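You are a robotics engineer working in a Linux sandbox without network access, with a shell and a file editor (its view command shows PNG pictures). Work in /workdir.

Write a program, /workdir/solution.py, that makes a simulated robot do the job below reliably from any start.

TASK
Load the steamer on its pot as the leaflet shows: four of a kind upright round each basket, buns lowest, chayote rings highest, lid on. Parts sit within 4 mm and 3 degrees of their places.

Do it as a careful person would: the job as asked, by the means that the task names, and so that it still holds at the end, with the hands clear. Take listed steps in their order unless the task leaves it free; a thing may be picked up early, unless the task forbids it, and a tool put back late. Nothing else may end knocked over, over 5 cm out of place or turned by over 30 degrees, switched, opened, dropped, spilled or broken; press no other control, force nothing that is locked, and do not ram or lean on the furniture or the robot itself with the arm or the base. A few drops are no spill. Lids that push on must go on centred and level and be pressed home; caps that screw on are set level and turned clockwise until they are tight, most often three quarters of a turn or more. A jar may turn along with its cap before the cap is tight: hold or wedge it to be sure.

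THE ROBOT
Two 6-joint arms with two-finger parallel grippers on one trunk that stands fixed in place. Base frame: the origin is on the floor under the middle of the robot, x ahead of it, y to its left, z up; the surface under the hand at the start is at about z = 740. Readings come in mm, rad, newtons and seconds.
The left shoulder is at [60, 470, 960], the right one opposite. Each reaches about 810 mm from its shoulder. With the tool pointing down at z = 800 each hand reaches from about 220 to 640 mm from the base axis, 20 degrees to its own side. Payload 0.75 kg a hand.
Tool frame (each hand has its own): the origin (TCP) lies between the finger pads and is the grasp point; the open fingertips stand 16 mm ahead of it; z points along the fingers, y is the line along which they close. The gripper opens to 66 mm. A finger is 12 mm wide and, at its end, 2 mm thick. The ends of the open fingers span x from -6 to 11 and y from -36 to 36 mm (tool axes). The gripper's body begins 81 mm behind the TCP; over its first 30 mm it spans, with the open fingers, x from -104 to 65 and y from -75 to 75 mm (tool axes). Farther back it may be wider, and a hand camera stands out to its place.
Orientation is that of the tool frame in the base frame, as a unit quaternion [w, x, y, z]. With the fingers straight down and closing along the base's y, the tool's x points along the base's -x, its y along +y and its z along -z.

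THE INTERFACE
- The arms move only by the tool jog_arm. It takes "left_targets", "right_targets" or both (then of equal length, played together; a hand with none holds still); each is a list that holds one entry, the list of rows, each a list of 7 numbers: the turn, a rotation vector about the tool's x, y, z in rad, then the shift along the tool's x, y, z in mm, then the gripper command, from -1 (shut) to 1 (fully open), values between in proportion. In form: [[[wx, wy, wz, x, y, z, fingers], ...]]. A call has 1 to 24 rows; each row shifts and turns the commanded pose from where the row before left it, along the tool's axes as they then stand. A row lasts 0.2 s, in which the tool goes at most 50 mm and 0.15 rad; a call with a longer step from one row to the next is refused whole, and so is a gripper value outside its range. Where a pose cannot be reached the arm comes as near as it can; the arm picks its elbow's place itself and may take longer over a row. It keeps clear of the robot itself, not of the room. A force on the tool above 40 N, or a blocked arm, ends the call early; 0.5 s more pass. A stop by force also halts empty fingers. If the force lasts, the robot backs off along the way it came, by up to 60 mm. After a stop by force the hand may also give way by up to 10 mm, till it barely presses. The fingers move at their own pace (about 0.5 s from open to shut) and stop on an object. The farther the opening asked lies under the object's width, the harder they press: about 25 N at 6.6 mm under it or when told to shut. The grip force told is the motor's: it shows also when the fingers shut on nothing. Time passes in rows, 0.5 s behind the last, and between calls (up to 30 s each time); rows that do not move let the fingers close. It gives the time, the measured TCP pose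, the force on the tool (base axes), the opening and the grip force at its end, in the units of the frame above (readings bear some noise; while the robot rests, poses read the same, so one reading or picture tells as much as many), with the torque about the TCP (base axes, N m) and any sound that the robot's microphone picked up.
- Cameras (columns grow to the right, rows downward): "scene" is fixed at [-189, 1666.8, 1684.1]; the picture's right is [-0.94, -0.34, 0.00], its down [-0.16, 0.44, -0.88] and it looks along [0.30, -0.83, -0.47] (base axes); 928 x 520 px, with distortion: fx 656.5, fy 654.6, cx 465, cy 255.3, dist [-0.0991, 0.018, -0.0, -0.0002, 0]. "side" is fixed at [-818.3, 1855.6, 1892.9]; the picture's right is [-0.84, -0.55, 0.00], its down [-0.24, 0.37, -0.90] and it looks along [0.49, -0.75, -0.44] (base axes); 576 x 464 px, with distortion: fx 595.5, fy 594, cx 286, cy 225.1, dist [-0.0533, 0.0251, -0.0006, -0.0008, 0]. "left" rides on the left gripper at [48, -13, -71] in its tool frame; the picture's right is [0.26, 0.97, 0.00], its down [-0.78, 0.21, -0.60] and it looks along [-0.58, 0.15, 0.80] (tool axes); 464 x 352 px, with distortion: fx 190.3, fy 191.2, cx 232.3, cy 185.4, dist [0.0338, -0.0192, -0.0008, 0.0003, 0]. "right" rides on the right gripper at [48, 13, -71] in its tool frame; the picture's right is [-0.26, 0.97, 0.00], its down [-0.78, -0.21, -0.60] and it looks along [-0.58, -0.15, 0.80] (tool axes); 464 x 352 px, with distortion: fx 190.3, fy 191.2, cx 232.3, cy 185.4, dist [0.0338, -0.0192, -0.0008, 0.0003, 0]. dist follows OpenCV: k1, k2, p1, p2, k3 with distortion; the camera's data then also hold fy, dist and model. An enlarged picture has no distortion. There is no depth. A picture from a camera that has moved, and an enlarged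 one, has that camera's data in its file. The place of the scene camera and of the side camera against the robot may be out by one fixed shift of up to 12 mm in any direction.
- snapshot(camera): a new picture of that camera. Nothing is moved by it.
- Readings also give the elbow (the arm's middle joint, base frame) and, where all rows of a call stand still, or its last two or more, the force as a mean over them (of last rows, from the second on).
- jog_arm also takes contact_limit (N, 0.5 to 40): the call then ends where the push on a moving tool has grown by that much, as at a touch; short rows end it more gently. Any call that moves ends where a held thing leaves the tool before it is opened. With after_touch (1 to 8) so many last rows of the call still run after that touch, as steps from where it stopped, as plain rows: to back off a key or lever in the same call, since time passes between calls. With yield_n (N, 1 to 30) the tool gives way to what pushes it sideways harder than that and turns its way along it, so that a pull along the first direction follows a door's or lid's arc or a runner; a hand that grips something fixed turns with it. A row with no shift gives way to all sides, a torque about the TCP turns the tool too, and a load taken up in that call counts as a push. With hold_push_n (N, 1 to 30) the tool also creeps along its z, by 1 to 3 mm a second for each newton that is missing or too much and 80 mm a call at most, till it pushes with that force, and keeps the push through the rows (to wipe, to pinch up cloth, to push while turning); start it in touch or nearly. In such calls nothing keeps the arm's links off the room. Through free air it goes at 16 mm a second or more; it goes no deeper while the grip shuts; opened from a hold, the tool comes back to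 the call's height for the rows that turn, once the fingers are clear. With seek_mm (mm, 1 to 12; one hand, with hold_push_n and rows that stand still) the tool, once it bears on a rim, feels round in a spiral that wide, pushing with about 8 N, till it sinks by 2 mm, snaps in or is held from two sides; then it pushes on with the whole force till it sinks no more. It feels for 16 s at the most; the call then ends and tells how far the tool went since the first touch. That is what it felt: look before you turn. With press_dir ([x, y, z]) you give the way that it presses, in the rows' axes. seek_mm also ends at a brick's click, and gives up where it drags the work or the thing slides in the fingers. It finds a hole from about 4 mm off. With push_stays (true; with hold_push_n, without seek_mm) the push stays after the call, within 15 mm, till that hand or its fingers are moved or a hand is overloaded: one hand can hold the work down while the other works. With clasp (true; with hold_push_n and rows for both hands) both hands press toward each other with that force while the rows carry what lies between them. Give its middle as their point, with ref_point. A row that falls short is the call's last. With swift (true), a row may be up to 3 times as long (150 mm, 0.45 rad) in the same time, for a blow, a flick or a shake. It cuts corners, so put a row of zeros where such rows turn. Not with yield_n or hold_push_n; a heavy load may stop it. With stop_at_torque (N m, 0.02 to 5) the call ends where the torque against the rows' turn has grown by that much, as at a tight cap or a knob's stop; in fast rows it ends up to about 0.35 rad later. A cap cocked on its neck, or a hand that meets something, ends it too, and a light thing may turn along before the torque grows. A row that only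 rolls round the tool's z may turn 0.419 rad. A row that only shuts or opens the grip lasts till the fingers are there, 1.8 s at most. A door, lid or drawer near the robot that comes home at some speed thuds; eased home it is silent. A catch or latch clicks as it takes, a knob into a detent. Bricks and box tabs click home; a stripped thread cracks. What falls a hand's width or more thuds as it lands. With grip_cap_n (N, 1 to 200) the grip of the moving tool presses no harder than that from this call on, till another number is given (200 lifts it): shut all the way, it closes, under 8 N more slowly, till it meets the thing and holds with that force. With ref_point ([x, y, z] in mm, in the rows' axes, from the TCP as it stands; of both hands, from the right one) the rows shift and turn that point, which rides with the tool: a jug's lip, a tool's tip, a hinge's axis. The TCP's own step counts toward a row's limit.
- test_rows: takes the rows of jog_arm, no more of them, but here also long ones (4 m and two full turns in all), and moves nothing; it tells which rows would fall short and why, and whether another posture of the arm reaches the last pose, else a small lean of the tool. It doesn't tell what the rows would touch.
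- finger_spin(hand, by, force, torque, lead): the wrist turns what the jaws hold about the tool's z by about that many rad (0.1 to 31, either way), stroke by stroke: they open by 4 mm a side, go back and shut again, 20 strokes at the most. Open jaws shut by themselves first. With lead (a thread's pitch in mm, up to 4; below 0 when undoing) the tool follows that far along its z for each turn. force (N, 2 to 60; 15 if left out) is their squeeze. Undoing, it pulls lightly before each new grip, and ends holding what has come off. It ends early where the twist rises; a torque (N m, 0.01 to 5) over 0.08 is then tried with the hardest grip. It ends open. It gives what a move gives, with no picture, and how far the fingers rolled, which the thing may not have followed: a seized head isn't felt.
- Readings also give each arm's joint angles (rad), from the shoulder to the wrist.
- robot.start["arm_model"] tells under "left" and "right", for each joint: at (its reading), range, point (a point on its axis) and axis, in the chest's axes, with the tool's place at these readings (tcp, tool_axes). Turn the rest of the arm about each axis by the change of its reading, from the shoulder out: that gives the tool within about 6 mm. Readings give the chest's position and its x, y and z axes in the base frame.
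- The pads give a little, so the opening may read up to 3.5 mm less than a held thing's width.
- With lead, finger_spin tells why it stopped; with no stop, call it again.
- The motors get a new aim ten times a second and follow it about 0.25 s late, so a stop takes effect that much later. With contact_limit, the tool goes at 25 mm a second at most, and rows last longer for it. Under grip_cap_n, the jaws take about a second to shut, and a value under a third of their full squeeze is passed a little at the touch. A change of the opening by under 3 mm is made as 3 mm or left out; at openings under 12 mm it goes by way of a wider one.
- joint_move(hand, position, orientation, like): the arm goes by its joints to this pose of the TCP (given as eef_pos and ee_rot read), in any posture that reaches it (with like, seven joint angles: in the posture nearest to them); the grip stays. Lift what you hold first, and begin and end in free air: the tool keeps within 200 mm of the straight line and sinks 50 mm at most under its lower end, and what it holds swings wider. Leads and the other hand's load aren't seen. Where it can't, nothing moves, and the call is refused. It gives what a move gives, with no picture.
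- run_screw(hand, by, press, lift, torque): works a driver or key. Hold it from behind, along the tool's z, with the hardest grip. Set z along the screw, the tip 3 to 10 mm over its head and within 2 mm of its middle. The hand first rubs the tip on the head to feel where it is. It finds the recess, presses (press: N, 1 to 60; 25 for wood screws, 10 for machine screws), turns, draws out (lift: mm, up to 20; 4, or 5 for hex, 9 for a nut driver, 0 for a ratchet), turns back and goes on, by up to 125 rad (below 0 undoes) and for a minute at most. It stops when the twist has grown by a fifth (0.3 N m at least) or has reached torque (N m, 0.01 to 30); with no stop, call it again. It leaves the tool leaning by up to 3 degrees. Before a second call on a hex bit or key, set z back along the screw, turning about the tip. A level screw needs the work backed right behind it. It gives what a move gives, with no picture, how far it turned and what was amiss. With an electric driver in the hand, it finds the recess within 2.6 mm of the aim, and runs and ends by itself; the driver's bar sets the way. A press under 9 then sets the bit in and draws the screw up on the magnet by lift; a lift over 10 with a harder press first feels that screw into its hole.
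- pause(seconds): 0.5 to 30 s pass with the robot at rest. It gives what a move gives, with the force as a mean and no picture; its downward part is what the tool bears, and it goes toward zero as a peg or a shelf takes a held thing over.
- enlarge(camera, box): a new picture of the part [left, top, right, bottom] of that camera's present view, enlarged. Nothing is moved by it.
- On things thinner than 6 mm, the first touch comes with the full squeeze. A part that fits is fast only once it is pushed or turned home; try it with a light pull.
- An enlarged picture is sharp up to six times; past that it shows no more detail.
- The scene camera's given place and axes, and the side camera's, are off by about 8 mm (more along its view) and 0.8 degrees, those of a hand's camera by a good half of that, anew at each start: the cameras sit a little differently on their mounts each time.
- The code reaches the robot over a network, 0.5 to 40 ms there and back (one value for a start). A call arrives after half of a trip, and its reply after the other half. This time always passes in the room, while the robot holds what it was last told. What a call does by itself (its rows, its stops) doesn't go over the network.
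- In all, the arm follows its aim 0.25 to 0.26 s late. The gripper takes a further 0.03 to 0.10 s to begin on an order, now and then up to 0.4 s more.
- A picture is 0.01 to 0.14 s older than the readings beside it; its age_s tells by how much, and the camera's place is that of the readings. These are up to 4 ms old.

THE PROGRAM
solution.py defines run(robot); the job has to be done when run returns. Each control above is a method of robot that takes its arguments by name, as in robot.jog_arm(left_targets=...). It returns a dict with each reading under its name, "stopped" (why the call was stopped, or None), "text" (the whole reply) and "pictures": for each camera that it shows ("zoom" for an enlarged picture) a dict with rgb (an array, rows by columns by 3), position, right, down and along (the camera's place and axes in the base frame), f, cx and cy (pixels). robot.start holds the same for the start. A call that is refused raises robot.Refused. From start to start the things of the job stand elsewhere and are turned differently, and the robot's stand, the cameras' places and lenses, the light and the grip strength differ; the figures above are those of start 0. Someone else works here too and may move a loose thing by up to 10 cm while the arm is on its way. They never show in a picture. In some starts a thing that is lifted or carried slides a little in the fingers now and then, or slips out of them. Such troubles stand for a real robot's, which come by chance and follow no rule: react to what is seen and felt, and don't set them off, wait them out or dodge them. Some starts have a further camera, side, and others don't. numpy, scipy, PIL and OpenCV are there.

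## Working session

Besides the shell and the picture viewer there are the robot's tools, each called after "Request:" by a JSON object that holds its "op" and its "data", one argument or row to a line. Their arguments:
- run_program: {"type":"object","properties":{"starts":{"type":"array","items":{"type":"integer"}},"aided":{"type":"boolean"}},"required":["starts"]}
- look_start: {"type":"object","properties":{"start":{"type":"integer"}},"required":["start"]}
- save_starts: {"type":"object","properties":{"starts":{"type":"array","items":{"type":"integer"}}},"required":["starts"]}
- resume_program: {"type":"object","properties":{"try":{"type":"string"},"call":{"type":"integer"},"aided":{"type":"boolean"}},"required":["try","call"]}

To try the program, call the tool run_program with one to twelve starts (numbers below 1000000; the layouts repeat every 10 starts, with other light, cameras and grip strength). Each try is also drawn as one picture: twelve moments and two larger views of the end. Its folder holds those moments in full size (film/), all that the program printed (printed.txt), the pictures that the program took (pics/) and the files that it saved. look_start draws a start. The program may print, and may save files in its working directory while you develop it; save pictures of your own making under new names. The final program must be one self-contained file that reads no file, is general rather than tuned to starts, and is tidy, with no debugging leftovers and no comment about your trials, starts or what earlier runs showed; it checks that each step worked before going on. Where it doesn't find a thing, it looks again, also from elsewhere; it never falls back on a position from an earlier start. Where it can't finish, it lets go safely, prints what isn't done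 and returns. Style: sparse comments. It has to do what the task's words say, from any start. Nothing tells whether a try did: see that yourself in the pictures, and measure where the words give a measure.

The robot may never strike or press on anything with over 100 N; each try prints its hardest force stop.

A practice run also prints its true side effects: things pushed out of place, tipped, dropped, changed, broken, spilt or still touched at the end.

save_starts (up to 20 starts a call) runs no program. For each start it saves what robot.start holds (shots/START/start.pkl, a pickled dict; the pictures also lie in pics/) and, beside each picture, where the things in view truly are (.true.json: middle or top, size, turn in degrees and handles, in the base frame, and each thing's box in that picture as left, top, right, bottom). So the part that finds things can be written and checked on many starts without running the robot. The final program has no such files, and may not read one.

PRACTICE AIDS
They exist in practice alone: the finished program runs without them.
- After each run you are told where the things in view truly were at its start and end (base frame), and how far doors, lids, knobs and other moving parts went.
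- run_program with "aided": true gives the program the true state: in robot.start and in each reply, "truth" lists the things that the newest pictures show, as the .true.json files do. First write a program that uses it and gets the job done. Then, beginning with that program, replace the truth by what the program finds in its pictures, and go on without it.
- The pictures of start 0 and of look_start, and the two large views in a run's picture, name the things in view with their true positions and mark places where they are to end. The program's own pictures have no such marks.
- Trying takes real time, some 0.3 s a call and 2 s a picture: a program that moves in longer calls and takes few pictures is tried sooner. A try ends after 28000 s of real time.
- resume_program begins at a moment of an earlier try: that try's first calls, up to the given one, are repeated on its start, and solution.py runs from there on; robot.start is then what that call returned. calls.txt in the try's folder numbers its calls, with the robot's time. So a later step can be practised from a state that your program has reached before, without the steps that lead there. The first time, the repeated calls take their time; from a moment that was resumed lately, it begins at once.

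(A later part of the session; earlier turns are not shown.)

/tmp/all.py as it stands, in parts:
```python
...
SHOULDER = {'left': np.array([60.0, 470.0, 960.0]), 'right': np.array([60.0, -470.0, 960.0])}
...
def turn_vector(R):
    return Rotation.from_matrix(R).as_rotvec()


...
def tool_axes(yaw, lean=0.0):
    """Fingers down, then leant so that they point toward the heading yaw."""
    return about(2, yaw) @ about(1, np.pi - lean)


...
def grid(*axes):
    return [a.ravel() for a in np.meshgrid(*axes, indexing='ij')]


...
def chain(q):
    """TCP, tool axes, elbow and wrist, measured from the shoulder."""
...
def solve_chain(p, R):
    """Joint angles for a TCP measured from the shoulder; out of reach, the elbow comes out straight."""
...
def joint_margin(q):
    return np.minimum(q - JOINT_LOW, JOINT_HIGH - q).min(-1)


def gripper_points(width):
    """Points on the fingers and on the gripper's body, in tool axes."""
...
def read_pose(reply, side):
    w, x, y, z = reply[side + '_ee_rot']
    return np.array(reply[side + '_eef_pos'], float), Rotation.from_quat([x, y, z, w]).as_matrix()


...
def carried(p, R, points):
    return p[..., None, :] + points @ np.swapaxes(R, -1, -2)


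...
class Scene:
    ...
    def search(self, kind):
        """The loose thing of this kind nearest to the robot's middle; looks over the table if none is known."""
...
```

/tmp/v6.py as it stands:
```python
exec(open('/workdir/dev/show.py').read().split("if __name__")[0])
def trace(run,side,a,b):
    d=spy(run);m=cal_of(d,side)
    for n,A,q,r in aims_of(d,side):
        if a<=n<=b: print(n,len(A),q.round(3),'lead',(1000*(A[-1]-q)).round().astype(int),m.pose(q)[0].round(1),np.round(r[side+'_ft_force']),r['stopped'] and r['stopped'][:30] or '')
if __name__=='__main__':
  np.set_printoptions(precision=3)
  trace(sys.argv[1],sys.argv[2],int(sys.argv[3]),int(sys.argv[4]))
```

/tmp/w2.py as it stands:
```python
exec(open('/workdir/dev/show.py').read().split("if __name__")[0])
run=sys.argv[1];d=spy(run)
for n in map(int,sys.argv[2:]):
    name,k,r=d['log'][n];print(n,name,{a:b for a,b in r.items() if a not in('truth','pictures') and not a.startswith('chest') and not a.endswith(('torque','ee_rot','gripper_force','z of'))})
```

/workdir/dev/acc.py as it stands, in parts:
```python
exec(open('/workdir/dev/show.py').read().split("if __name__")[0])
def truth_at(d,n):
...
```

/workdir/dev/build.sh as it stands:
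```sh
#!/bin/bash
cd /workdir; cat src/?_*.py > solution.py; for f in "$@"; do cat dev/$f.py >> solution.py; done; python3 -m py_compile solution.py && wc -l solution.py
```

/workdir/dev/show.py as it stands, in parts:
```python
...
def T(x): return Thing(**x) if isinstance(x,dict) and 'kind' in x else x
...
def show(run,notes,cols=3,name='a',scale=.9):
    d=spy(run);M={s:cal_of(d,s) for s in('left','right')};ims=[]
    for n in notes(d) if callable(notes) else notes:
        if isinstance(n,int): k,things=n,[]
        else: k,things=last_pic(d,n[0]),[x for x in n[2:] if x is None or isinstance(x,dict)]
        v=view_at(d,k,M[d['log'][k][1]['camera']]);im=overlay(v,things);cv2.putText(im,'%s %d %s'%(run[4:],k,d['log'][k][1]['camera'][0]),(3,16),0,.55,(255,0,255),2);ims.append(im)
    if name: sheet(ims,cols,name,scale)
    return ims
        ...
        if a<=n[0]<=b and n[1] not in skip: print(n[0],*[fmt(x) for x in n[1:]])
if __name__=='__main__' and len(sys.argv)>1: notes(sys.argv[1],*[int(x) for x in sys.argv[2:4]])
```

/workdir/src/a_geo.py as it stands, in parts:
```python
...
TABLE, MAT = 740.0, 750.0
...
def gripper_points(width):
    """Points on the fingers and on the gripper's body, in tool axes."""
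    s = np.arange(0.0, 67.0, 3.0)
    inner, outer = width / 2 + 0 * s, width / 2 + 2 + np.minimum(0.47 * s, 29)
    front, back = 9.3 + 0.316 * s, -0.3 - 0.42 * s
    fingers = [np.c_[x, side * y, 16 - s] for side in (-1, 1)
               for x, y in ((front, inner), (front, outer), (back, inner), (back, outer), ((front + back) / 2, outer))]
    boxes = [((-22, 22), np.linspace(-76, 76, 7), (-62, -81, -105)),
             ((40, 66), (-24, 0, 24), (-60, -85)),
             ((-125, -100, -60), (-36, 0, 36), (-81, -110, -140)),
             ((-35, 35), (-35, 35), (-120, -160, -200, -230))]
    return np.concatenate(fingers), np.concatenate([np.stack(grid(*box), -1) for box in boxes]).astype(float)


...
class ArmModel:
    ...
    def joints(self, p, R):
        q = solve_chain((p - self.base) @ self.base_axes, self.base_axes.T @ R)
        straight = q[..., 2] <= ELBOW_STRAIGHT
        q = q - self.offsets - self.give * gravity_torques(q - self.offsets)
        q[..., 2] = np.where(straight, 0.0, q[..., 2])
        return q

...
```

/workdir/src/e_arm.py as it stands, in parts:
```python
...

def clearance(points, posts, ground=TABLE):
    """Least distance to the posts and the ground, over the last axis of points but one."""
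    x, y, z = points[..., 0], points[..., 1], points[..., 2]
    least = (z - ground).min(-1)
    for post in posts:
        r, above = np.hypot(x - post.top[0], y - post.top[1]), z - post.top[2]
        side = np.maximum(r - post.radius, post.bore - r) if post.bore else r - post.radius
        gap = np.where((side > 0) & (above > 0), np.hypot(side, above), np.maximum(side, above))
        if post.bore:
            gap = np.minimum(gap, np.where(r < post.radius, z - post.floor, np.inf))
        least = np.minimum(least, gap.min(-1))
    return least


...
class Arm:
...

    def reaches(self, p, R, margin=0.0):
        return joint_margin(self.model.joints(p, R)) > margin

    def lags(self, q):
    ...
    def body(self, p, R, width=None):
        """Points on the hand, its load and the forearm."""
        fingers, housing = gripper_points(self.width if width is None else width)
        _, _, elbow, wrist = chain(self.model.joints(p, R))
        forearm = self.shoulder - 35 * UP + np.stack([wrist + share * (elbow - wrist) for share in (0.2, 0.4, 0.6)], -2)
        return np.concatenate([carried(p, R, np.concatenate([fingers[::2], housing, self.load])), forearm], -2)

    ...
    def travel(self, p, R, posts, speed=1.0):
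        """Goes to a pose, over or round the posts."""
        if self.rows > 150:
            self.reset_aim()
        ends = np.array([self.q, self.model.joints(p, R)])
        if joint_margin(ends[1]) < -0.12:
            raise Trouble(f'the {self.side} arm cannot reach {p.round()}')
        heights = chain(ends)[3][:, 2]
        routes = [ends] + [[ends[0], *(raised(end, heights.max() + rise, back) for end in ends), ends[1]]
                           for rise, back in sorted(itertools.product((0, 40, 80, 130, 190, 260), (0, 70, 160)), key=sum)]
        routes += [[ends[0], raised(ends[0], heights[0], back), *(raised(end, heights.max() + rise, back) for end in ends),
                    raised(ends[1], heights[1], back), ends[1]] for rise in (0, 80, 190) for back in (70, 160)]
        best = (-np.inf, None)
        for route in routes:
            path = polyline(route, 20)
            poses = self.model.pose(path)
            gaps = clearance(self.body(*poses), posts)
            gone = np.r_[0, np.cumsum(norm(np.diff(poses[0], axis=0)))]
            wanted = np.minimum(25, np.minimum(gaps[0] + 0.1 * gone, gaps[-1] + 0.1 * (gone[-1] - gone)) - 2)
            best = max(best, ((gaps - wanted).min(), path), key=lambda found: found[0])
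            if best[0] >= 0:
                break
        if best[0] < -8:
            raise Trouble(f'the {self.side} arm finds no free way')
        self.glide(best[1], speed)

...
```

View /workdir/runs/017_start1/film.png

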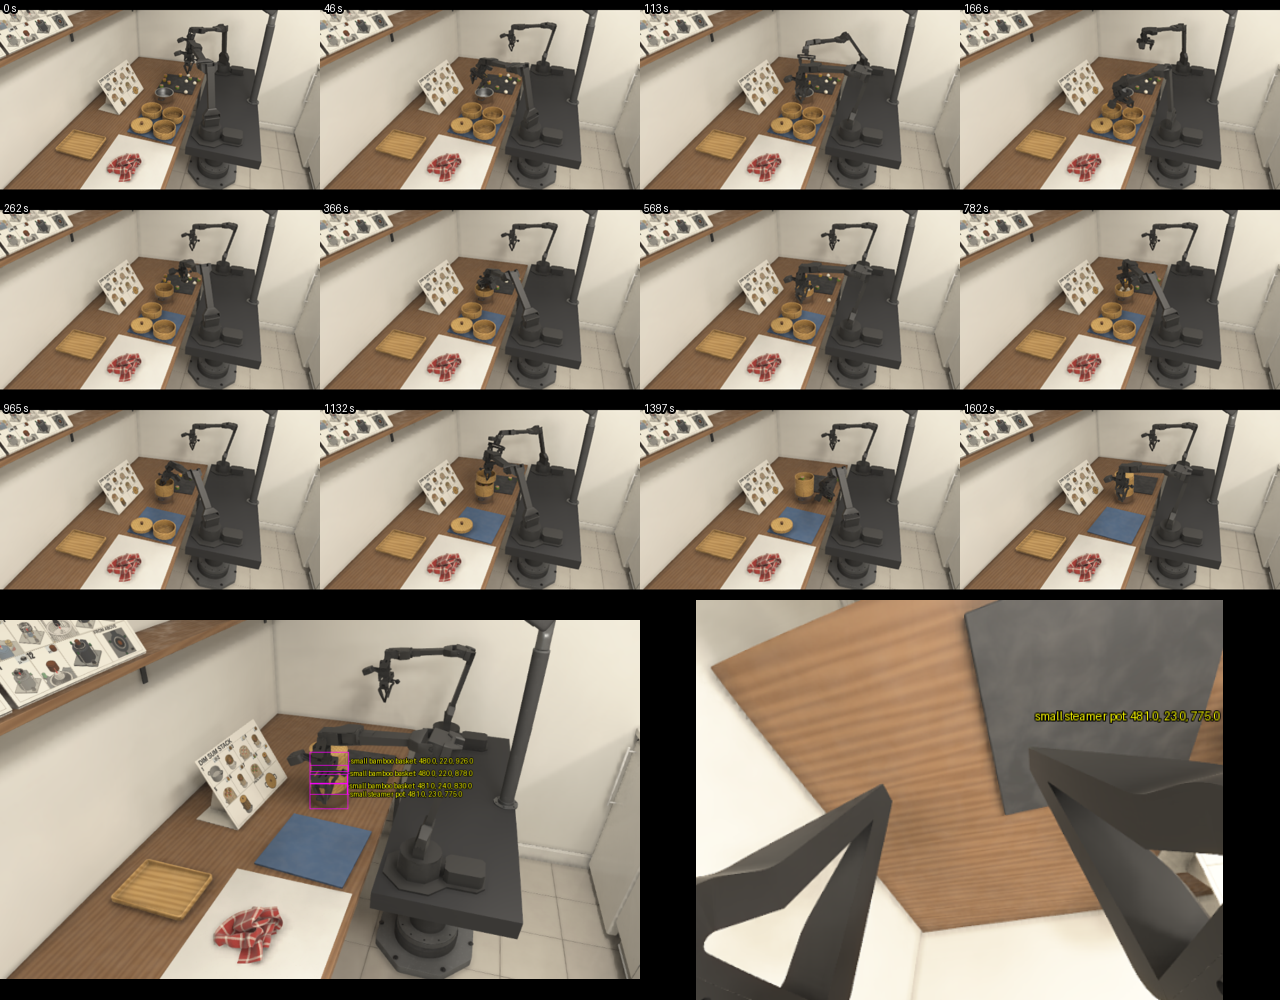

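```bash
cd /workdir && cat > dev/probe.py <<'E'

import pickle
def run(robot):
    out=[]
    side='left';p0,R0=read_pose(robot.start,side)
    def test(poses):
        rows=[];p,R=p0,R0
        for pp,RR in poses:
            rows.append([*turn_vector(R.T@RR).tolist(),*(R.T@(pp-p)).tolist(),1.0]);p,R=pp,RR
        r=robot.test_rows(left_targets=[rows]);return r['text']
    R=tool_axes(0.0)
    print(test([(np.array([300.,150,1000]),R)]+[(np.array([300.,150,790]),R)]+[(np.array([x,150,790.]),R) for x in range(280,180,-20)]))
    R=tool_axes(np.pi-0.9)
    print(test([(np.array([300.,150,1000]),R)]+[(np.array([300.,150,790]),R)]+[(np.array([x,150,790.]),R) for x in range(280,180,-20)]))
E
dev/build.sh probe; python3 /tmp/w2.py 017_start1 923 922 921 | cut -c1-500;python3 dev/show.py 017_start1 890 930 | cut -c1-250
```

```text
2148 solution.py
923 jog_arm {'stopped': None, 't': 1602.4, 'left_eef_pos': [362.4, 440.1, 1030.0], 'left_ft_force': [4.9, -0.8, 2.1], 'left_gripper_width': 38.4, 'left_joint angles': [0.063, -0.194, 0.0, 1.887, 0.056, 1.424, 0.11], 'left_elbow': [60.0, 469.8, 1266.1], 'right_eef_pos': [351.3, -455.4, 1030.7], 'right_ft_force': [5.2, 0.6, 2.0], 'right_gripper_width': 65.9, 'right_joint angles': [0.033, -0.215, 0.0, 1.904, 0.024, 1.454, 0.129], 'right_elbow': [54.0, -470.0, 1265.9]}
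922 jog_arm {'stopped': None, 't': 1598.2, 'left_eef_pos': [362.5, 440.1, 1029.8], 'left_ft_force': [4.4, -1.0, 1.8], 'left_gripper_width': 38.4, 'left_joint angles': [0.063, -0.194, 0.0, 1.887, 0.056, 1.424, 0.11], 'left_elbow': [61.1, 470.0, 1266.0], 'right_eef_pos': [506.8, -107.9, 1106.7], 'right_ft_force': [-4.2, -1.5, -1.5], 'right_gripper_width': 65.9, 'right_joint angles': [0.424, 0.541, 0.0, 0.88, 0.836, 1.396, -1.145], 'right_elbow': [247.0, -384.9, 1186.9]}
921 enlarge {'stopped': None, '2.59 times; it has an f, cx and cy of its own': ''}
890 hover left lid[517.7 433.6 778.5] y-3.7 t0.5 lid[517.5 433.6 779.1] y-3.7 t0.1
893 down [-0.04 -1.22 -0.65]
894 shut lid 20.30
899 watch lid[ 459.9   56.5 1019.5] y-0.1 t2.8 lid[ 459.7   56.6 1020. ] y-0.1 t2.4 bas[483.7  30.8 954.2] y-89.7 t0.0
901 watch lid[483.4  29.5 994.1] y0.1 t2.8 lid[483.6  29.2 994.1] y-0.2 t2.6 bas[483.6  30.9 953.8] y-89.7 t0.0
910 watch lid[485.2  31.9 987.2] y0.1 t3.2 lid[485.   31.7 987.2] y0.2 t3.1 bas[483.6  30.9 953.8] y-89.7 t0.0
916 watch lid[484.9  30.6 990.9] y-0.1 t2.7 lid[485.   30.9 991.1] y-0.1 t2.8 bas[483.6  30.9 953.8] y-89.7 t0.0
916 over [ 0.17  0.51 15.29] [ 0.61 -0.16 -0.08]
917 step [-0.48 -0.28  2.34] [0.90, -0.20, -0.60]
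918 step [-0.85  0.47  2.09] [5.10, -5.30, 2.00]
919 watch lid[485.8  29.8 977.7] y-0.1 t3.0 lid[485.9  29.9 977.7] y-0.1 t2.1 bas[483.6  30.9 953.8] y-89.7 t0.0
919 in [ 1.38 -0.66  1.94] [ 0.19 -0.85 -0.06] 2.10
922 watch lid[485.9  29.9 977.7] y-0.1 t2.1 lid[485.6  30.8 975. ] y-0.2 t0.1 bas[483.6  30.9 953.8] y-89.7 t0.0
922 done lid [ 1.67 -0.69 -0.82] 0.06 -0.19
```

Request:
{"op": "run_program", "data": {
  "starts": [0],
  "aided": true
}}

```text
start 0: the program ran to its end; ended at 0 s after 2 calls; force stops 0; side effects: none; picture: runs/018_start0/film.png
truly, at the start (base frame, mm): small steamer pot middle [466.0, 77.0, 775.0], turned -11.0 degrees; small bamboo basket middle [334.0, 336.0, 778.0], turned -91.0 degrees; white bun middle [497.0, -170.0, 765.0], turned -8.0 degrees; white bun middle [281.0, -222.0, 765.0], turned 173.0 degrees; white bun middle [612.0, -219.0, 755.0], turned 43.0 degrees; white bun middle [439.0, -378.0, 765.0], turned 111.0 degrees; small bamboo basket middle [500.0, 333.0, 778.0], turned -66.0 degrees; yellow pork dumpling middle [570.0, -282.0, 766.0], turned 102.0 degrees; yellow pork dumpling middle [488.0, -292.0, 766.0], turned 87.0 degrees; yellow pork dumpling middle [351.0, -378.0, 766.0], turned 96.0 degrees; yellow pork dumpling middle [536.0, -364.0, 766.0], turned -62.0 degrees; small bamboo basket middle [336.0, 502.0, 778.0], turned -41.0 degrees; stuffed chayote ring middle [464.0, -73.0, 763.0], turned 30.0 degrees; stuffed chayote ring middle [284.0, -98.0, 763.0], turned -69.0 degrees; stuffed chayote ring middle [343.0, -181.0, 763.0], turned -39.0 degrees; stuffed chayote ring middle [278.0, -407.0, 758.0], turned 35.0 degrees
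truly, at the end (base frame, mm): small steamer pot middle [466.0, 77.0, 775.0], turned -11.0 degrees; small bamboo basket middle [334.0, 336.0, 778.0], turned -91.0 degrees; white bun middle [497.0, -170.0, 765.0], turned -8.0 degrees; white bun middle [281.0, -222.0, 765.0], turned 173.0 degrees; white bun middle [612.0, -219.0, 755.0], turned 43.0 degrees; white bun middle [439.0, -378.0, 765.0], turned 111.0 degrees; small bamboo basket middle [500.0, 333.0, 778.0], turned -66.0 degrees; yellow pork dumpling middle [570.0, -282.0, 766.0], turned 102.0 degrees; yellow pork dumpling middle [488.0, -292.0, 766.0], turned 87.0 degrees; yellow pork dumpling middle [351.0, -378.0, 766.0], turned 96.0 degrees; yellow pork dumpling middle [536.0, -364.0, 766.0], turned -62.0 degrees; small bamboo basket middle [336.0, 502.0, 778.0], turned -41.0 degrees; stuffed chayote ring middle [464.0, -73.0, 763.0], turned 30.0 degrees; stuffed chayote ring middle [284.0, -98.0, 763.0], turned -69.0 degrees; stuffed chayote ring middle [343.0, -181.0, 763.0], turned -39.0 degrees; stuffed chayote ring middle [278.0, -407.0, 758.0], turned 35.0 degrees
every row is in reach
left hand would fall short: row 1, 2, 3, 4, 5, 6, 7 (row 1: joint 6 at its end (1 is at the shoulder); short by 4.0 mm and 0.105 rad; no clear posture reaches the last pose from here)
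```

```bash
cd /workdir && cat > dev/probe.py <<'E'

import pickle
def run(robot):
    out=[];rng=np.random.default_rng(0)
    for side in('left','right'):
      p0,R0=read_pose(robot.start,side);S=SHOULDER[side];q0=solve_chain(p0-S,R0);n=0
      while n<(260 if side=='left' else 100):
        R=tool_axes(rng.uniform(-np.pi,np.pi),np.radians(rng.uniform(-40,50)))
        y,z=np.sign(S[1])*rng.uniform(-220,600),rng.uniform(755,860)
        xs=np.arange(380,100,-10.);P=np.c_[xs,0*xs+y,0*xs+z];q=solve_chain(P-S,np.broadcast_to(R,(len(xs),3,3)))
        ok=joint_margin(q)>-0.05
        if ok.sum()<8: continue
        a=ok.argmax();b=a+np.cumprod(ok[a:]&(np.r_[0,np.abs(np.diff(q[a:],axis=0)).max(1)]<.3)).sum()-1
        if b-a<8 or xs[b]>230: continue
        up=solve_chain(P[a]+[0,0,150]-S,R)
        if joint_margin(up)<-0.05 or np.abs(up-q[a]).max()>1.2: continue
        pp,RR=chain(np.r_[np.linspace(q0,up,14)[1:],np.linspace(up,q[a],4)[1:]])[:2]
        poses=list(zip(pp+S,RR))+[(P[b],R)]
        rows=[];p,Rl=p0,R0
        for a_,b_ in poses:
            rows.append([*turn_vector(Rl.T@b_).tolist(),*(Rl.T@(a_-p)).tolist(),1.0]);p,Rl=a_,b_
        try: t=robot.test_rows(**{side+'_targets':[rows]})['text']
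        except robot.Refused as e: t=str(e)
        out.append((side,P[a],P[b],R,len(rows),t));n+=1
    pickle.dump(out,open('probe.pkl','wb'))
E
dev/build.sh probe
```

```text
2159 solution.py
```

Request:
{"op": "run_program", "data": {
  "starts": [0],
  "aided": true
}}

```text
start 0: the program ran to its end; ended at 12 s after 360 calls; force stops 0; side effects: none; picture: runs/019_start0/film.png
truly, at the start (base frame, mm): small steamer pot middle [466.0, 77.0, 775.0], turned -11.0 degrees; small bamboo basket middle [334.0, 336.0, 778.0], turned -91.0 degrees; white bun middle [497.0, -170.0, 765.0], turned -8.0 degrees; white bun middle [281.0, -222.0, 765.0], turned 173.0 degrees; white bun middle [612.0, -219.0, 755.0], turned 43.0 degrees; white bun middle [439.0, -378.0, 765.0], turned 111.0 degrees; small bamboo basket middle [500.0, 333.0, 778.0], turned -66.0 degrees; yellow pork dumpling middle [570.0, -282.0, 766.0], turned 102.0 degrees; yellow pork dumpling middle [488.0, -292.0, 766.0], turned 87.0 degrees; yellow pork dumpling middle [351.0, -378.0, 766.0], turned 96.0 degrees; yellow pork dumpling middle [536.0, -364.0, 766.0], turned -62.0 degrees; small bamboo basket middle [336.0, 502.0, 778.0], turned -41.0 degrees; stuffed chayote ring middle [464.0, -73.0, 763.0], turned 30.0 degrees; stuffed chayote ring middle [284.0, -98.0, 763.0], turned -69.0 degrees; stuffed chayote ring middle [343.0, -181.0, 763.0], turned -39.0 degrees; stuffed chayote ring middle [278.0, -407.0, 758.0], turned 35.0 degrees
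truly, at the end (base frame, mm): small steamer pot middle [466.0, 77.0, 775.0], turned -11.0 degrees; small bamboo basket middle [334.0, 336.0, 778.0], turned -91.0 degrees; white bun middle [497.0, -170.0, 765.0], turned -8.0 degrees; white bun middle [281.0, -222.0, 765.0], turned 173.0 degrees; white bun middle [612.0, -219.0, 755.0], turned 43.0 degrees; white bun middle [439.0, -378.0, 765.0], turned 111.0 degrees; small bamboo basket middle [500.0, 333.0, 778.0], turned -66.0 degrees; yellow pork dumpling middle [570.0, -282.0, 766.0], turned 102.0 degrees; yellow pork dumpling middle [488.0, -292.0, 766.0], turned 87.0 degrees; yellow pork dumpling middle [351.0, -378.0, 766.0], turned 96.0 degrees; yellow pork dumpling middle [536.0, -364.0, 766.0], turned -62.0 degrees; small bamboo basket middle [336.0, 502.0, 778.0], turned -41.0 degrees; stuffed chayote ring middle [464.0, -73.0, 763.0], turned 30.0 degrees; stuffed chayote ring middle [284.0, -98.0, 763.0], turned -69.0 degrees; stuffed chayote ring middle [343.0, -181.0, 763.0], turned -39.0 degrees; stuffed chayote ring middle [278.0, -407.0, 758.0], turned 35.0 degrees
```

```bash
cd /workdir && cat > /tmp/w3.py <<'E'
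exec(open('/workdir/dev/show.py').read().split("if __name__")[0])
import re,collections
D=pickle.load(open('runs/019_start0/probe.pkl','rb'))
c=collections.Counter(re.sub(r'[\d.]+','#',t)[:130] for *_,t in D)
for k,v in c.most_common(12): print(v,k)
hit=[];free=[]
for side,a,b,R,n,t in D:
    m=re.search(r"row (\d+): the arm would meet the robot's body; short by ([\d.]+) mm",t)
    if m and int(m[1])==n: hit.append((b+[float(m[2]),0,0],R,side))
    elif 'every row' in t: free.append((b,R,side))
print(len(hit),len(free))
pickle.dump((hit,free),open('/tmp/deck.pkl','wb'))
F,H=gripper_points(66);P=np.r_[F,H]
for p,R,s in hit[:45]:
    W=p+P@R.T;i=W[:,0].argmin();print(s[0],p.round(),'zaxis',R[:,2].round(2),'rearmost',P[i],W[i].round(), 'gap',np.hypot((W[:,0]-160).clip(0),(W[:,2]-850).clip(0)).min().round())
E
python3 /tmp/w3.py
```

```text
226 left hand would fall short: row # (row #: the arm would meet the robot's body; short by # mm and # rad; no clear posture reaches t
86 right hand would fall short: row # (row #: the arm would meet the robot's body; short by # mm and # rad; no clear posture reaches 
39 every row is in reach
3 left hand would fall short: row #, # (row #: the arm would meet the robot's body; short by # mm and # rad; no clear posture reache
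2 right hand would fall short: row #, #, #, #, #, #, #, # (row #: the arm would meet the other arm; short by # mm and # rad; no clea
1 left hand would fall short: row #, #, # (row #: the arm would meet the robot's body; short by # mm and # rad; no clear posture rea
1 right hand would fall short: row #, #, #, #, #, #, #, #, #, #, # (row #: the arm would meet the other arm; short by # mm and # rad
1 right hand would fall short: row #, #, #, #, #, #, #, #, #, # (row #: the arm would meet the other arm; short by # mm and # rad; n
1 right hand would fall short: row #, #, #, #, #, #, # (row #: the arm would meet the other arm; short by # mm and # rad; no clear p
312 39
l [224.  26. 799.] zaxis [-0.1   0.12 -0.99] rearmost [-125.   36.  -81.] [124.  87. 898.] gap 3.0
l [121. 598. 858.] zaxis [-0.07 -0.06 -1.  ] rearmost [ 22.  76. -62.] [ 59. 644. 922.] gap 0.0
l [244. 345. 796.] zaxis [ 0.13  0.29 -0.95] rearmost [  22.   76. -105.] [153. 325. 888.] gap 0.0
l [221. 211. 788.] zaxis [-0.28 -0.32 -0.91] rearmost [-125.  -36.  -81.] [142. 175. 914.] gap 9.0
l [211. 267. 790.] zaxis [-0.17 -0.08 -0.98] rearmost [ 66.  24. -60.] [153. 266. 862.] gap 5.0
l [222. -34. 820.] zaxis [ 0.5  -0.41 -0.76] rearmost [  35.  -35. -230.] [ 64.  49. 974.] gap 0.0
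l [271. -31. 760.] zaxis [ 0.5  -0.16 -0.85] rearmost [  35.  -35. -230.] [117. -18. 938.] gap 8.0
l [212. 214. 838.] zaxis [-0.    0.08 -1.  ] rearmost [-22.  76. -62.] [135. 227. 901.] gap 3.0
l [174. 438. 852.] zaxis [-0.32  0.04 -0.95] rearmost [ 66. -24. -60.] [129. 419. 930.] gap 0.0
l [193. 284. 758.] zaxis [-0.42 -0.11 -0.9 ] rearmost [-125.  -36.  -81.] [109. 299. 885.] gap 9.0
l [233. 402. 809.] zaxis [-0.12 -0.61 -0.78] rearmost [ 22.  76. -62.] [163. 437. 871.] gap 9.0
l [226. 572. 814.] zaxis [-0.01  0.02 -1.  ] rearmost [ 22. -76. -62.] [151. 547. 877.] gap 3.0
l [226. 261. 813.] zaxis [ 0.17  0.17 -0.97] rearmost [-125.  -36. -140.] [ 91. 177. 919.] gap 0.0
l [233. 566. 794.] zaxis [-0.12  0.26 -0.96] rearmost [-125.   36.  -81.] [160. 640. 907.] gap 9.0
l [219. 502. 840.] zaxis [-0.16  0.37 -0.92] rearmost [ 22. -76. -62.] [151. 467. 906.] gap 12.0
l [188. 585. 815.] zaxis [-0.52 -0.08 -0.85] rearmost [ 66.  24. -60.] [161. 605. 901.] gap 7.0
l [186. 582. 817.] zaxis [-0.49 -0.02 -0.87] rearmost [-125.  -36.  -81.] [116. 615. 949.] gap 16.0
l [231. 331. 775.] zaxis [-0.17  0.36 -0.92] rearmost [ 22. -76. -62.] [164. 296. 841.] gap 4.0
l [224. 528. 835.] zaxis [-0.03  0.03 -1.  ] rearmost [-125.   36.  -81.] [113. 590. 922.] gap 18.0
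l [227. 363. 803.] zaxis [-0.09 -0.18 -0.98] rearmost [ 22.  76. -62.] [155. 390. 868.] gap 3.0
l [201.  93. 789.] zaxis [-0.53 -0.23 -0.82] rearmost [-125.  -36.  -81.] [136. 104. 927.] gap 18.0
l [187. 178. 799.] zaxis [-0.5   0.02 -0.86] rearmost [-125.   36.  -81.] [119. 145. 932.] gap 17.0
l [237. 224. 767.] zaxis [-0.03  0.03 -1.  ] rearmost [ 22. -76. -62.] [167. 189. 830.] gap 7.0
l [204. 390. 844.] zaxis [-0.54  0.35 -0.77] rearmost [  9.3 -35.   16. ] [170. 371. 838.] gap 10.0
l [205. 453. 858.] zaxis [-0.25 -0.3  -0.92] rearmost [-125.  -36.  -81.] [124. 413. 982.] gap 11.0
l [187. 583. 857.] zaxis [ 0.02 -0.03 -1.  ] rearmost [-125.   36. -140.] [ 85. 671. 993.] gap 0.0
l [204. 101. 763.] zaxis [-0.47 -0.22 -0.85] rearmost [ 66.  24. -60.] [171. 112. 848.] gap 11.0
l [197. 127. 817.] zaxis [-0.02  0.   -1.  ] rearmost [ 66. -24. -60.] [130. 113. 878.] gap 5.0
l [208. 341. 841.] zaxis [-0.5  -0.48 -0.72] rearmost [-125.  -36.  -81.] [159. 343. 987.] gap 15.0
l [197. 216. 840.] zaxis [ 0.51  0.24 -0.83] rearmost [  35.   35. -230.] [  38.  181. 1011.] gap 0.0
l [236. 262. 768.] zaxis [ 0.   -0.01 -1.  ] rearmost [ -22.   76. -105.] [160. 284. 873.] gap 0.0
l [233. 554. 776.] zaxis [-0.12  0.14 -0.98] rearmost [ 22. -76. -62.] [168. 512. 841.] gap 8.0
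l [187. 368. 823.] zaxis [-0.41 -0.03 -0.91] rearmost [-125.  -36.  -81.] [104. 397. 948.] gap 17.0
l [330. 256. 775.] zaxis [ 0.56  0.27 -0.78] rearmost [-125.  -36. -140.] [148. 206. 807.] gap 0.0
l [316. 151. 796.] zaxis [ 0.5  -0.08 -0.86] rearmost [-125.   36. -140.] [134. 142. 854.] gap 0.0
l [219. 308. 831.] zaxis [-0.05 -0.46 -0.89] rearmost [-22. -76. -62.] [144. 325. 896.] gap 5.0
l [225. 206. 800.] zaxis [ 0.12  0.07 -0.99] rearmost [-125.  -36. -140.] [ 82. 166. 920.] gap 3.0
l [219. 466. 835.] zaxis [-0.16  0.32 -0.93] rearmost [-125.   36.  -81.] [148. 528. 955.] gap 12.0
l [234. 129. 797.] zaxis [-0.01 -0.53 -0.85] rearmost [ 22.  76. -62.] [158. 144. 861.] gap 0.0
l [ 237. -142.  756.] zaxis [-0.21 -0.67 -0.71] rearmost [-22. -76. -62.] [173. -93. 815.] gap 13.0
l [218. 566. 830.] zaxis [-0.1  -0.2  -0.98] rearmost [-125.  -36.  -81.] [138. 491. 937.] gap 8.0
l [186. 586. 843.] zaxis [-0.2   0.02 -0.98] rearmost [-125.   36.  -81.] [ 76. 564. 948.] gap 12.0
l [197. 418. 773.] zaxis [-0.33 -0.06 -0.94] rearmost [ 66.  24. -60.] [151. 434. 852.] gap 2.0
l [203. 331. 835.] zaxis [ 0.13  0.07 -0.99] rearmost [ 66.  24. -85.] [123. 316. 910.] gap 0.0
l [210. 119. 819.] zaxis [-0.22 -0.18 -0.96] rearmost [-125.  -36.  -81.] [112.  85. 932.] gap 7.0
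```

```bash
cd /workdir && cat > /tmp/w4.py <<'E'
exec(open('/workdir/dev/show.py').read().split("if __name__")[0])
hit,free=pickle.load(open('/tmp/deck.pkl','rb'))
p=np.array([h[0] for h in hit]);R=np.array([h[1] for h in hit]);left=np.array([h[2]=='left' for h in hit])
F,H=gripper_points(66);P=np.r_[F,H]
def gaps(p,R,P,X,Z):
    W=carried(p,R,P);dx,dz=W[...,0]-X,W[...,2]-Z
    return np.where((dx>0)&(dz>0),np.hypot(dx,dz),np.maximum(dx,dz))
keep=np.abs(p[:,1])<540
best=[]
for X in range(140,176,4):
  for Z in range(835,890,5):
    g=gaps(p,R,P,X,Z).min(1)[keep];best.append((np.abs(g-np.median(g)).mean(),X,Z,np.median(g),np.percentile(g,[1,5,95,99])))
for b in sorted(best,key=lambda b:b[0])[:6]: print(b)
_,X,Z,m,_=min(best,key=lambda b:b[0]);G=gaps(p,R,P,X,Z);g=G.min(1);i=G.argmin(1)
import collections
by=collections.defaultdict(list)
for k in np.where(keep)[0]: by[tuple(np.round(P[i[k]]*[1,0,1]).astype(int).tolist())+(int(abs(P[i[k],1])),)].append(g[k])
for k,v in sorted(by.items()): print(k,len(v),np.percentile(v,[0,50,100]).round())
pf=np.array([h[0] for h in free]);Rf=np.array([h[1] for h in free]);print(np.sort(gaps(pf,Rf,P,X,Z).min(1)).round())
E
python3 /tmp/w4.py
```

```text
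(np.float64(3.954094941288787), 172, 835, np.float64(-1.3289105015485347), array([-20.39, -12.91,   6.46,  14.9 ]))
(np.float64(4.353235498522421), 172, 840, np.float64(-2.7118206844717037), array([-24.13, -15.66,   5.2 ,  12.13]))
(np.float64(4.424355947016594), 168, 835, np.float64(1.6519623191133783), array([-19.83, -11.07,  10.05,  18.17]))
(np.float64(4.930780140079473), 172, 845, np.float64(-4.25152988619584), array([-26.52, -19.19,   5.05,   9.32]))
(np.float64(4.934893277060098), 168, 840, np.float64(-0.04231453081968084), array([-21.81, -14.57,   9.05,  15.42]))
(np.float64(5.020271983314037), 164, 835, np.float64(4.96334679765013), array([-17.18,  -9.57,  13.79,  21.51]))
(-125, 0, -140, 36) 6 [-24. -15.  -8.]
(-125, 0, -110, 36) 2 [-15. -14. -13.]
(-125, 0, -81, 0) 1 [-16. -16. -16.]
(-125, 0, -81, 36) 9 [-21. -10.   9.]
(-28, 0, -50, 64) 7 [-4. -1. -0.]
(-27, 0, -47, 64) 6 [-4. -1.  1.]
(-26, 0, -44, 63) 2 [-3.  1.  5.]
(-24, 0, -41, 61) 2 [-0. -0. -0.]
(-23, 0, -38, 60) 5 [-3. -1.  0.]
(-22, 0, -81, 76) 1 [-0. -0. -0.]
(-22, 0, -62, 76) 11 [-7. -3.  1.]
(-22, 0, -35, 58) 3 [ 0.  1. 15.]
(-20, 0, -32, 57) 6 [-1. -1.  0.]
(-19, 0, -29, 56) 2 [-2. -1.  0.]
(-18, 0, -26, 54) 2 [-2. -1. -1.]
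(-17, 0, -23, 53) 5 [-2. -1.  2.]
(-15, 0, -20, 51) 3 [-4.  3.  3.]
(-14, 0, -17, 50) 2 [-1.  7. 15.]
(-13, 0, -14, 49) 4 [-5. -1.  0.]
(-12, 0, -11, 47) 5 [-2. -0. 11.]
(-10, 0, -8, 46) 5 [-1.  4. 15.]
(-9, 0, -5, 44) 1 [2. 2. 2.]
(-8, 0, -2, 43) 6 [-4.  0. 19.]
(-7, 0, 1, 42) 2 [0. 3. 7.]
(-5, 0, 4, 40) 3 [-1.  1.  3.]
(-4, 0, 7, 39) 2 [1. 1. 2.]
(-3, 0, 10, 37) 2 [-0.  1.  2.]
(-2, 0, 13, 36) 2 [1. 2. 3.]
(0, 0, 16, 33) 1 [2. 2. 2.]
(0, 0, 16, 35) 14 [-0.  5.  8.]
(2, 0, -35, 58) 1 [7. 7. 7.]
(4, 0, 4, 40) 1 [0. 0. 0.]
(4, 0, 16, 35) 3 [0. 1. 8.]
(9, 0, 16, 33) 3 [-6. -2.  1.]
(9, 0, 16, 35) 11 [-6.  2.  6.]
(11, 0, 10, 37) 3 [3. 4. 4.]
(12, 0, 7, 39) 4 [-2. -0.  7.]
(13, 0, 4, 40) 3 [-4. -0.  4.]
(14, 0, 1, 42) 3 [-3. -1.  0.]
(15, 0, -2, 43) 3 [-4. -4. -1.]
(16, 0, -5, 44) 3 [-8. -1.  7.]
(17, 0, -8, 46) 4 [-4. -2. -0.]
(18, 0, -11, 47) 1 [-6. -6. -6.]
(19, 0, -14, 49) 7 [-2. -1.  7.]
(20, 0, -17, 50) 6 [-2. -1.  1.]
(21, 0, -20, 51) 4 [-3. -2.  0.]
(22, 0, -105, 76) 1 [1. 1. 1.]
(22, 0, -81, 76) 4 [-0.  0.  2.]
(22, 0, -62, 76) 19 [-12.  -5.   0.]
(22, 0, -23, 53) 6 [-7. -3. -0.]
(23, 0, -26, 54) 3 [-2. -1.  7.]
(24, 0, -32, 57) 2 [-4. -2.  1.]
(24, 0, -29, 56) 1 [-2. -2. -2.]
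(25, 0, -35, 58) 2 [-3. -3. -3.]
(26, 0, -38, 60) 2 [-4. -4. -4.]
(27, 0, -41, 61) 3 [-7. -5. -2.]
(28, 0, -44, 63) 7 [-5. -1.  5.]
(29, 0, -47, 64) 10 [-4. -2.  6.]
(30, 0, -50, 64) 8 [-5. -3. -2.]
(66, 0, -85, 24) 14 [-16.  -5.   0.]
(66, 0, -60, 0) 2 [-20. -15. -11.]
(66, 0, -60, 24) 6 [-15. -10.  -2.]
[-14.  -7.  -4.  -4.  -4.  -4.  -2.  -1.  -1.  -0.   1.   1.   1.   1.   1.   2.   2.   3.   3.   3.   4.   4.   5.   5.   6.   6.   7.   7.   7.   8.   9.  10.  11.  11.  13.  16.  21.  21.  32.]
```

```bash
cd /workdir && cat > /tmp/w4.py <<'E'
exec(open('/workdir/dev/show.py').read().split("if __name__")[0])
hit,free=pickle.load(open('/tmp/deck.pkl','rb'))
hit=[h for h in hit if abs(h[0][1])<540]
p=np.array([h[0] for h in hit]);R=np.array([h[1] for h in hit]);left=np.array([h[2]=='left' for h in hit])
F,H=gripper_points(66)
def gaps(p,R,P,X,Z):
    W=carried(p,R,P);dx,dz=W[...,0]-X,W[...,2]-Z
    return np.where((dx>0)&(dz>0),np.hypot(dx,dz),np.maximum(dx,dz))
def box(x,y,z,n=6): return np.stack(grid(np.linspace(*x,n),np.linspace(*y,2*n),np.linspace(*z,n)),-1)
def parts(x):
    return [F,box((x[3],x[4]),(-x[5],x[5]),(x[6],-105)),box((35,x[7]),(-x[8],x[8]),(x[9],-90)),box((x[10],-40),(-x[11],x[11]),(x[12],-140)),box((-35,35),(-35,35),(-120,-230))]
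x0=np.array([160,840,10,-22,22,76,-62,66,24,-60,-125,36,-81.])
def res(x): return np.min([gaps(p,R,P,x[0],x[1]).min(1) for P in parts(x)],0)-x[2]
r=least_squares(lambda x:np.r_[res(x),(x-x0)*.03],x0,loss='soft_l1',f_scale=2,diff_step=1e-2);x=r.x;print(x)
G=np.array([gaps(p,R,P,x[0],x[1]).min(1) for P in parts(x)])-x[2];i=G.argmin(0)
for k in range(5): print(k,(i==k).sum(),np.sort(G.min(0)[i==k]).round() if k else np.percentile(G.min(0)[i==k],[0,5,50,95,100]))
for k in np.where(G.min(0)>8)[0]: print(p[k].round(),R[k,:,2].round(2),R[k,:,0].round(2),left[k],G[:,k].round())
E
python3 /tmp/w4.py
```

```text
[ 186.43  844.7   -13.79  -17.27   11.66   77.35  -73.     63.1    -3.06  -75.09 -105.7    23.63  -89.41]
0 231 [-6.82 -3.63 -0.24  6.18 20.72]
1 12 [-1. -1. -1. -1. -0. -0. -0. -0.  1.  1.  1.  2.]
2 17 [-7. -5. -4. -4. -3. -3. -2. -1. -0.  0.  0.  1.  1.  1.  3.  4.  5.]
3 12 [-6. -5. -5. -2. -0.  0.  0.  0.  2.  2.  6. 21.]
4 0 []
[224. 528. 835.] [-0.03  0.03 -1.  ] [ 0.7  -0.71 -0.04] True [ 13.  77. 103.  96. 125.]
[205. 453. 858.] [-0.25 -0.3  -0.92] [ 0.59  0.7  -0.4 ] True [  9.  90. 102. 125. 132.]
[238. 399. 806.] [-0.02  0.01 -1.  ] [ 0.79 -0.61 -0.02] True [ 13.  48. 100.  66.  96.]
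[204. 495. 856.] [-0.41 -0.31 -0.85] [-0.68 -0.52  0.52] True [ 11.  80. 110. 109. 132.]
[252. 489. 838.] [ 0.21 -0.49 -0.84] [ 0.32 -0.78  0.54] True [ 21.  60. 109.  26.  90.]
[226. 538. 826.] [ 0.07 -0.04 -1.  ] [ 0.83 -0.55  0.08] True [ 12.  67. 100.  76. 112.]
[ 227. -524.  829.] [-0.02 -0.03 -1.  ] [ 0.55  0.83 -0.04] False [ 10.  71.  97.  89. 119.]
[ 275. -536.  765.] [ 0.02  0.   -1.  ] [0.99 0.12 0.02] False [ 66.  75. 136.  21.  76.]
[ 224. -537.  850.] [ 0.19  0.25 -0.95] [0.58 0.76 0.31] False [ 16.  83. 111.  71. 122.]
```

```bash
cd /workdir && cat >> /tmp/w4.py <<'E'
print('---')
Gf=gaps(p,R,F,172,833).min(1)
for k in np.argsort(-Gf):
    if Gf[k]<5 or abs(p[k,1])>390: continue
    c=np.array([[48,-13 if left[k] else 13,-71.]])
    print('fing %.0f'%Gf[k],'cam centre %.0f'%gaps(p[k],R[k],c,172,833).min(),'spec front %.0f'%gaps(p[k],R[k],box((30,65),(-20,20),(-81,-111)),172,833).min(),'spec back %.0f'%gaps(p[k],R[k],box((-104,-40),(-25,25),(-81,-140)),172,833).min(),'bar %.0f'%gaps(p[k],R[k],box((-20,20),(-75,75),(-66,-105)),172,833).min(),'old %.0f'%gaps(p[k],R[k],H,172,833).min(),p[k].round())
ok=np.abs(p[:,1])<390
for nm,P in (('cam',None),('front',box((30,65),(-20,20),(-81,-111))),('back',box((-104,-40),(-25,25),(-81,-140))),('bar',box((-20,20),(-75,75),(-66,-105))),('F',F)):
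    g=np.array([gaps(p[k],R[k],np.array([[48,-13 if left[k] else 13,-71.]]) if P is None else P,172,833).min() for k in range(len(p))]);print(nm,np.sort(g)[:12].round())
E
python3 /tmp/w4.py | sed -n '/---/,$p'
```

```text
---
fing 111 cam centre 166 spec front 136 spec back 2 bar 87 old -11 [339.  84. 790.]
fing 101 cam centre 165 spec front 126 spec back -4 bar 74 old -23 [336. -23. 765.]
fing 85 cam centre 159 spec front 133 spec back 1 bar 77 old -9 [316. 151. 796.]
fing 82 cam centre 149 spec front 118 spec back -4 bar 54 old -24 [330. 256. 775.]
fing 80 cam centre 153 spec front 127 spec back 2 bar 60 old -7 [329.  20. 797.]
fing 77 cam centre 162 spec front 132 spec back 2 bar 69 old -12 [310. 137. 773.]
fing 59 cam centre 133 spec front 109 spec back -3 bar 37 old -15 [312. 213. 781.]
fing 57 cam centre 138 spec front 116 spec back 8 bar 43 old -13 [ 304. -335.  761.]
fing 51 cam centre 127 spec front 104 spec back -0 bar 31 old -12 [304. 218. 772.]
fing 48 cam centre 23 spec front -9 spec back 93 bar 32 old 0 [274.  -4. 770.]
fing 47 cam centre 23 spec front -13 spec back 86 bar 26 old -1 [274. -42. 763.]
fing 47 cam centre 23 spec front -8 spec back 91 bar 29 old -0 [275. -73. 774.]
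fing 40 cam centre 23 spec front -5 spec back 96 bar 29 old -0 [271. 181. 767.]
fing 36 cam centre 117 spec front 99 spec back 2 bar 25 old -15 [290. 156. 788.]
fing 30 cam centre 21 spec front -12 spec back 81 bar 10 old -4 [271. -31. 760.]
fing 29 cam centre 22 spec front -5 spec back 92 bar 20 old -3 [ 265. -101.  759.]
fing 29 cam centre 20 spec front -4 spec back 95 bar 25 old -5 [276.  48. 817.]
fing 28 cam centre 23 spec front -5 spec back 90 bar 17 old -2 [271. 191. 774.]
fing 27 cam centre 15 spec front -3 spec back 98 bar 30 old -2 [248. 143. 761.]
fing 26 cam centre 22 spec front -11 spec back 85 bar 15 old -9 [ 263. -212.  764.]
fing 25 cam centre 23 spec front -8 spec back 89 bar 19 old -10 [266. -16. 786.]
fing 22 cam centre 22 spec front -8 spec back 88 bar 18 old -10 [ 270. -327.  819.]
fing 19 cam centre 80 spec front 35 spec back 71 bar -1 old 1 [271. 320. 780.]
fing 18 cam centre 77 spec front 30 spec back 73 bar -0 old 1 [272. 296. 779.]
fing 15 cam centre 22 spec front -12 spec back 80 bar 8 old -14 [264. 147. 798.]
fing 15 cam centre 89 spec front 53 spec back 63 bar 3 old 2 [255. 263. 769.]
fing 14 cam centre 57 spec front 42 spec back 63 bar -1 old -0 [260. 109. 759.]
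fing 13 cam centre 93 spec front 59 spec back 55 bar 2 old 1 [ 249. -201.  760.]
fing 13 cam centre 84 spec front 45 spec back 63 bar 0 old -0 [257.  98. 761.]
fing 13 cam centre 76 spec front 66 spec back 32 bar 1 old -0 [256. -56. 759.]
fing 12 cam centre 89 spec front 55 spec back 53 bar 1 old 0 [249. 299. 756.]
fing 11 cam centre 66 spec front 59 spec back 55 bar 1 old 0 [ 246. -154.  770.]
fing 8 cam centre 13 spec front 5 spec back 87 bar 15 old -15 [227. 318. 756.]
fing 8 cam centre 77 spec front 69 spec back 50 bar 3 old 1 [ 237. -142.  756.]
fing 7 cam centre 80 spec front 69 spec back 43 bar 1 old -1 [ 242. -272.  757.]
fing 6 cam centre 97 spec front 86 spec back 55 bar 29 old 25 [201.  93. 789.]
fing 6 cam centre 106 spec front 100 spec back 76 bar 57 old 53 [195.  23. 803.]
fing 6 cam centre 96 spec front 88 spec back 64 bar 47 old 43 [190. 187. 801.]
fing 6 cam centre 88 spec front 76 spec back 42 bar 29 old 24 [186.  82. 783.]
fing 6 cam centre 94 spec front 91 spec back 82 bar 63 old 59 [186. 335. 824.]
fing 6 cam centre 82 spec front 86 spec back 105 bar 65 old 62 [201. 369. 826.]
fing 5 cam centre 93 spec front 84 spec back 60 bar 44 old 39 [187. 178. 799.]
fing 5 cam centre 93 spec front 90 spec back 81 bar 61 old 57 [187. 368. 823.]
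fing 5 cam centre 66 spec front 74 spec back 104 bar 59 old 53 [196. 113. 807.]
cam [ 2.  2.  7. 10. 11. 11. 13. 15. 17. 18. 18. 20.]
front [-14. -13. -12. -12. -11.  -9.  -9.  -8.  -8.  -8.  -5.  -5.]
back [-15.  -7.  -6.  -6.  -4.  -4.  -3.  -1.  -0.   1.   1.   2.]
bar [-9. -8. -8. -7. -6. -5. -4. -3. -3. -3. -2. -2.]
F [-8. -6. -6. -6. -6. -6. -6. -5. -4. -4. -4. -4.]
```

```bash
cd /workdir && python3 - <<'E'
p='src/a_geo.py';s=open(p).read()
s=s.replace("((-125, -100, -60), (-36, 0, 36), (-81, -110, -140)),","((-110, -85, -60), (-34, 0, 34), (-81, -110, -140)),")
open(p,'w').write(s)
p='src/e_arm.py';s=open(p).read()
s=s.replace('''    def reaches(self, p, R, margin=0.0):
        return joint_margin(self.model.joints(p, R)) > margin
''','''    def deck_gap(self, q):
        """Distance of the hand from the robot's deck, which the arms' feet make wider and higher."""
        p, R = chain(q)[:2]
        points = carried(p + self.shoulder, R, np.concatenate([part[::3] for part in gripper_points(56)]))
        foot = np.abs(points[..., 1]) > 370
        return corner_gap(points[..., 0] - 172 - 25 * foot, points[..., 2] - 833 - 35 * foot).min(-1)

    def reaches(self, p, R, margin=0.0):
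        q = self.model.joints(p, R)
        return (joint_margin(q) > margin) & (p[..., 0].min() > 400 or self.deck_gap(q) > 14)
''')
s=s.replace('''def clearance(points, posts, ground=TABLE):''','''def corner_gap(beside, above):
    return np.where((beside > 0) & (above > 0), np.hypot(beside, above), np.maximum(beside, above))


def clearance(points, posts, ground=TABLE):''')
s=s.replace('''        r, above = np.hypot(x - post.top[0], y - post.top[1]), z - post.top[2]
        side = np.maximum(r - post.radius, post.bore - r) if post.bore else r - post.radius
        gap = np.where((side > 0) & (above > 0), np.hypot(side, above), np.maximum(side, above))
''','''        r = np.hypot(x - post.top[0], y - post.top[1])
        gap = corner_gap(np.maximum(r - post.radius, post.bore - r) if post.bore else r - post.radius, z - post.top[2])
''')
s=s.replace("gaps = clearance(self.body(*poses), posts)","gaps = np.minimum(clearance(self.body(*poses), posts), self.deck_gap(path))")
open(p,'w').write(s)
E
python3 dev/show.py 017_start2 525 560 | cut -c1-250; python3 /tmp/v6.py 017_start2 left 540 552
```

```text
529 watch bas[509.6  89.4 965. ] y72.7 t3.5 bas[509.6  89.3 965.3] y72.8 t3.6 bas[510.3  92.1 904.8] y72.9 t0.0
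533 watch bas[510.6  88.3 968.2] y72.4 t3.1 bas[510.8  88.5 967.8] y72.4 t3.2 bas[510.3  92.1 904.8] y72.9 t0.0
533 over [ 0.7  -0.05 15.02] [ 0.7   0.02 -0.34]
537 step [-2.11  1.59 -1.15] [3.00, -1.60, 1.40]
539 step [-0.13  0.23 -0.07] [3.40, -1.60, 1.80]
540 watch bas[510.6  88.4 956.8] y72.7 t3.3 bas[510.4  88.4 957.3] y72.8 t2.8 bas[510.3  92.1 904.8] y72.9 t0.0
540 in [ 0.09 -0.64  4.5 ] [0.22 0.22 0.06] 2.76
543 watch bas[510.4  88.4 957.3] y72.8 t2.8 bas[509.6  90.  954.1] y72.8 t0.1 bas[510.3  92.1 904.8] y72.9 t0.0
543 done basket [-0.09 -1.65  1.32] 0.10 0.02
545 examine right cha[481.1 -93.4 761.9] y0.0 t0.0 cha[479.4 -91.9 764.3] y0.0 t1.0
546 direct left cha[479.4 -91.9 764.3] y0.0 t0.0 3 [3.12, False, -0.61]
548 T 548 the left arm finds no free way
550 examine right cha[479.4 -91.9 764.3] y0.0 t0.0 cha[480.2 -93.3 763. ] y0.0 t1.0
551 direct left cha[480.2 -93.3 763. ] y0.0 t0.0 3 [3.01, False, 0.70]
552 T 552 the left arm finds no free way
554 examine right cha[480.2 -93.3 763. ] y0.0 t0.0 cha[478.7 -93.2 764.6] y0.0 t0.0
555 direct left cha[478.7 -93.2 764.6] y0.0 t0.0 3 [3.85, False, -0.61]
556 T 556 the left arm finds no free way
558 examine right cha[478.7 -93.2 764.6] y0.0 t0.0 cha[480.8 -93.5 762.8] y-0.0 t1.4
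559 direct left cha[480.8 -93.5 762.8] y0.0 t0.0 3 [3.17, False, 0.70]
560 T 560 the left arm finds no free way
540 1 [-0.627  0.747  0.793  0.067  1.615 -0.63 ] lead [ -2 -24   6   0  -4   1] [508.6 159.9 949.4] [ 4. -4.  1.] 
541 8 [-0.627  0.794  0.553  0.069  1.808 -0.623] lead [ -2 -18  -2  -1  -6   3] [509.5 159.6 994.8] [-9.  6. -4.] 
547 1 [-0.628  0.798  0.549  0.07   1.806 -0.624] lead [  1 -24 -13  -1   6   3] [510.2 158.8 993.7] [ 7. -6.  2.] 
```

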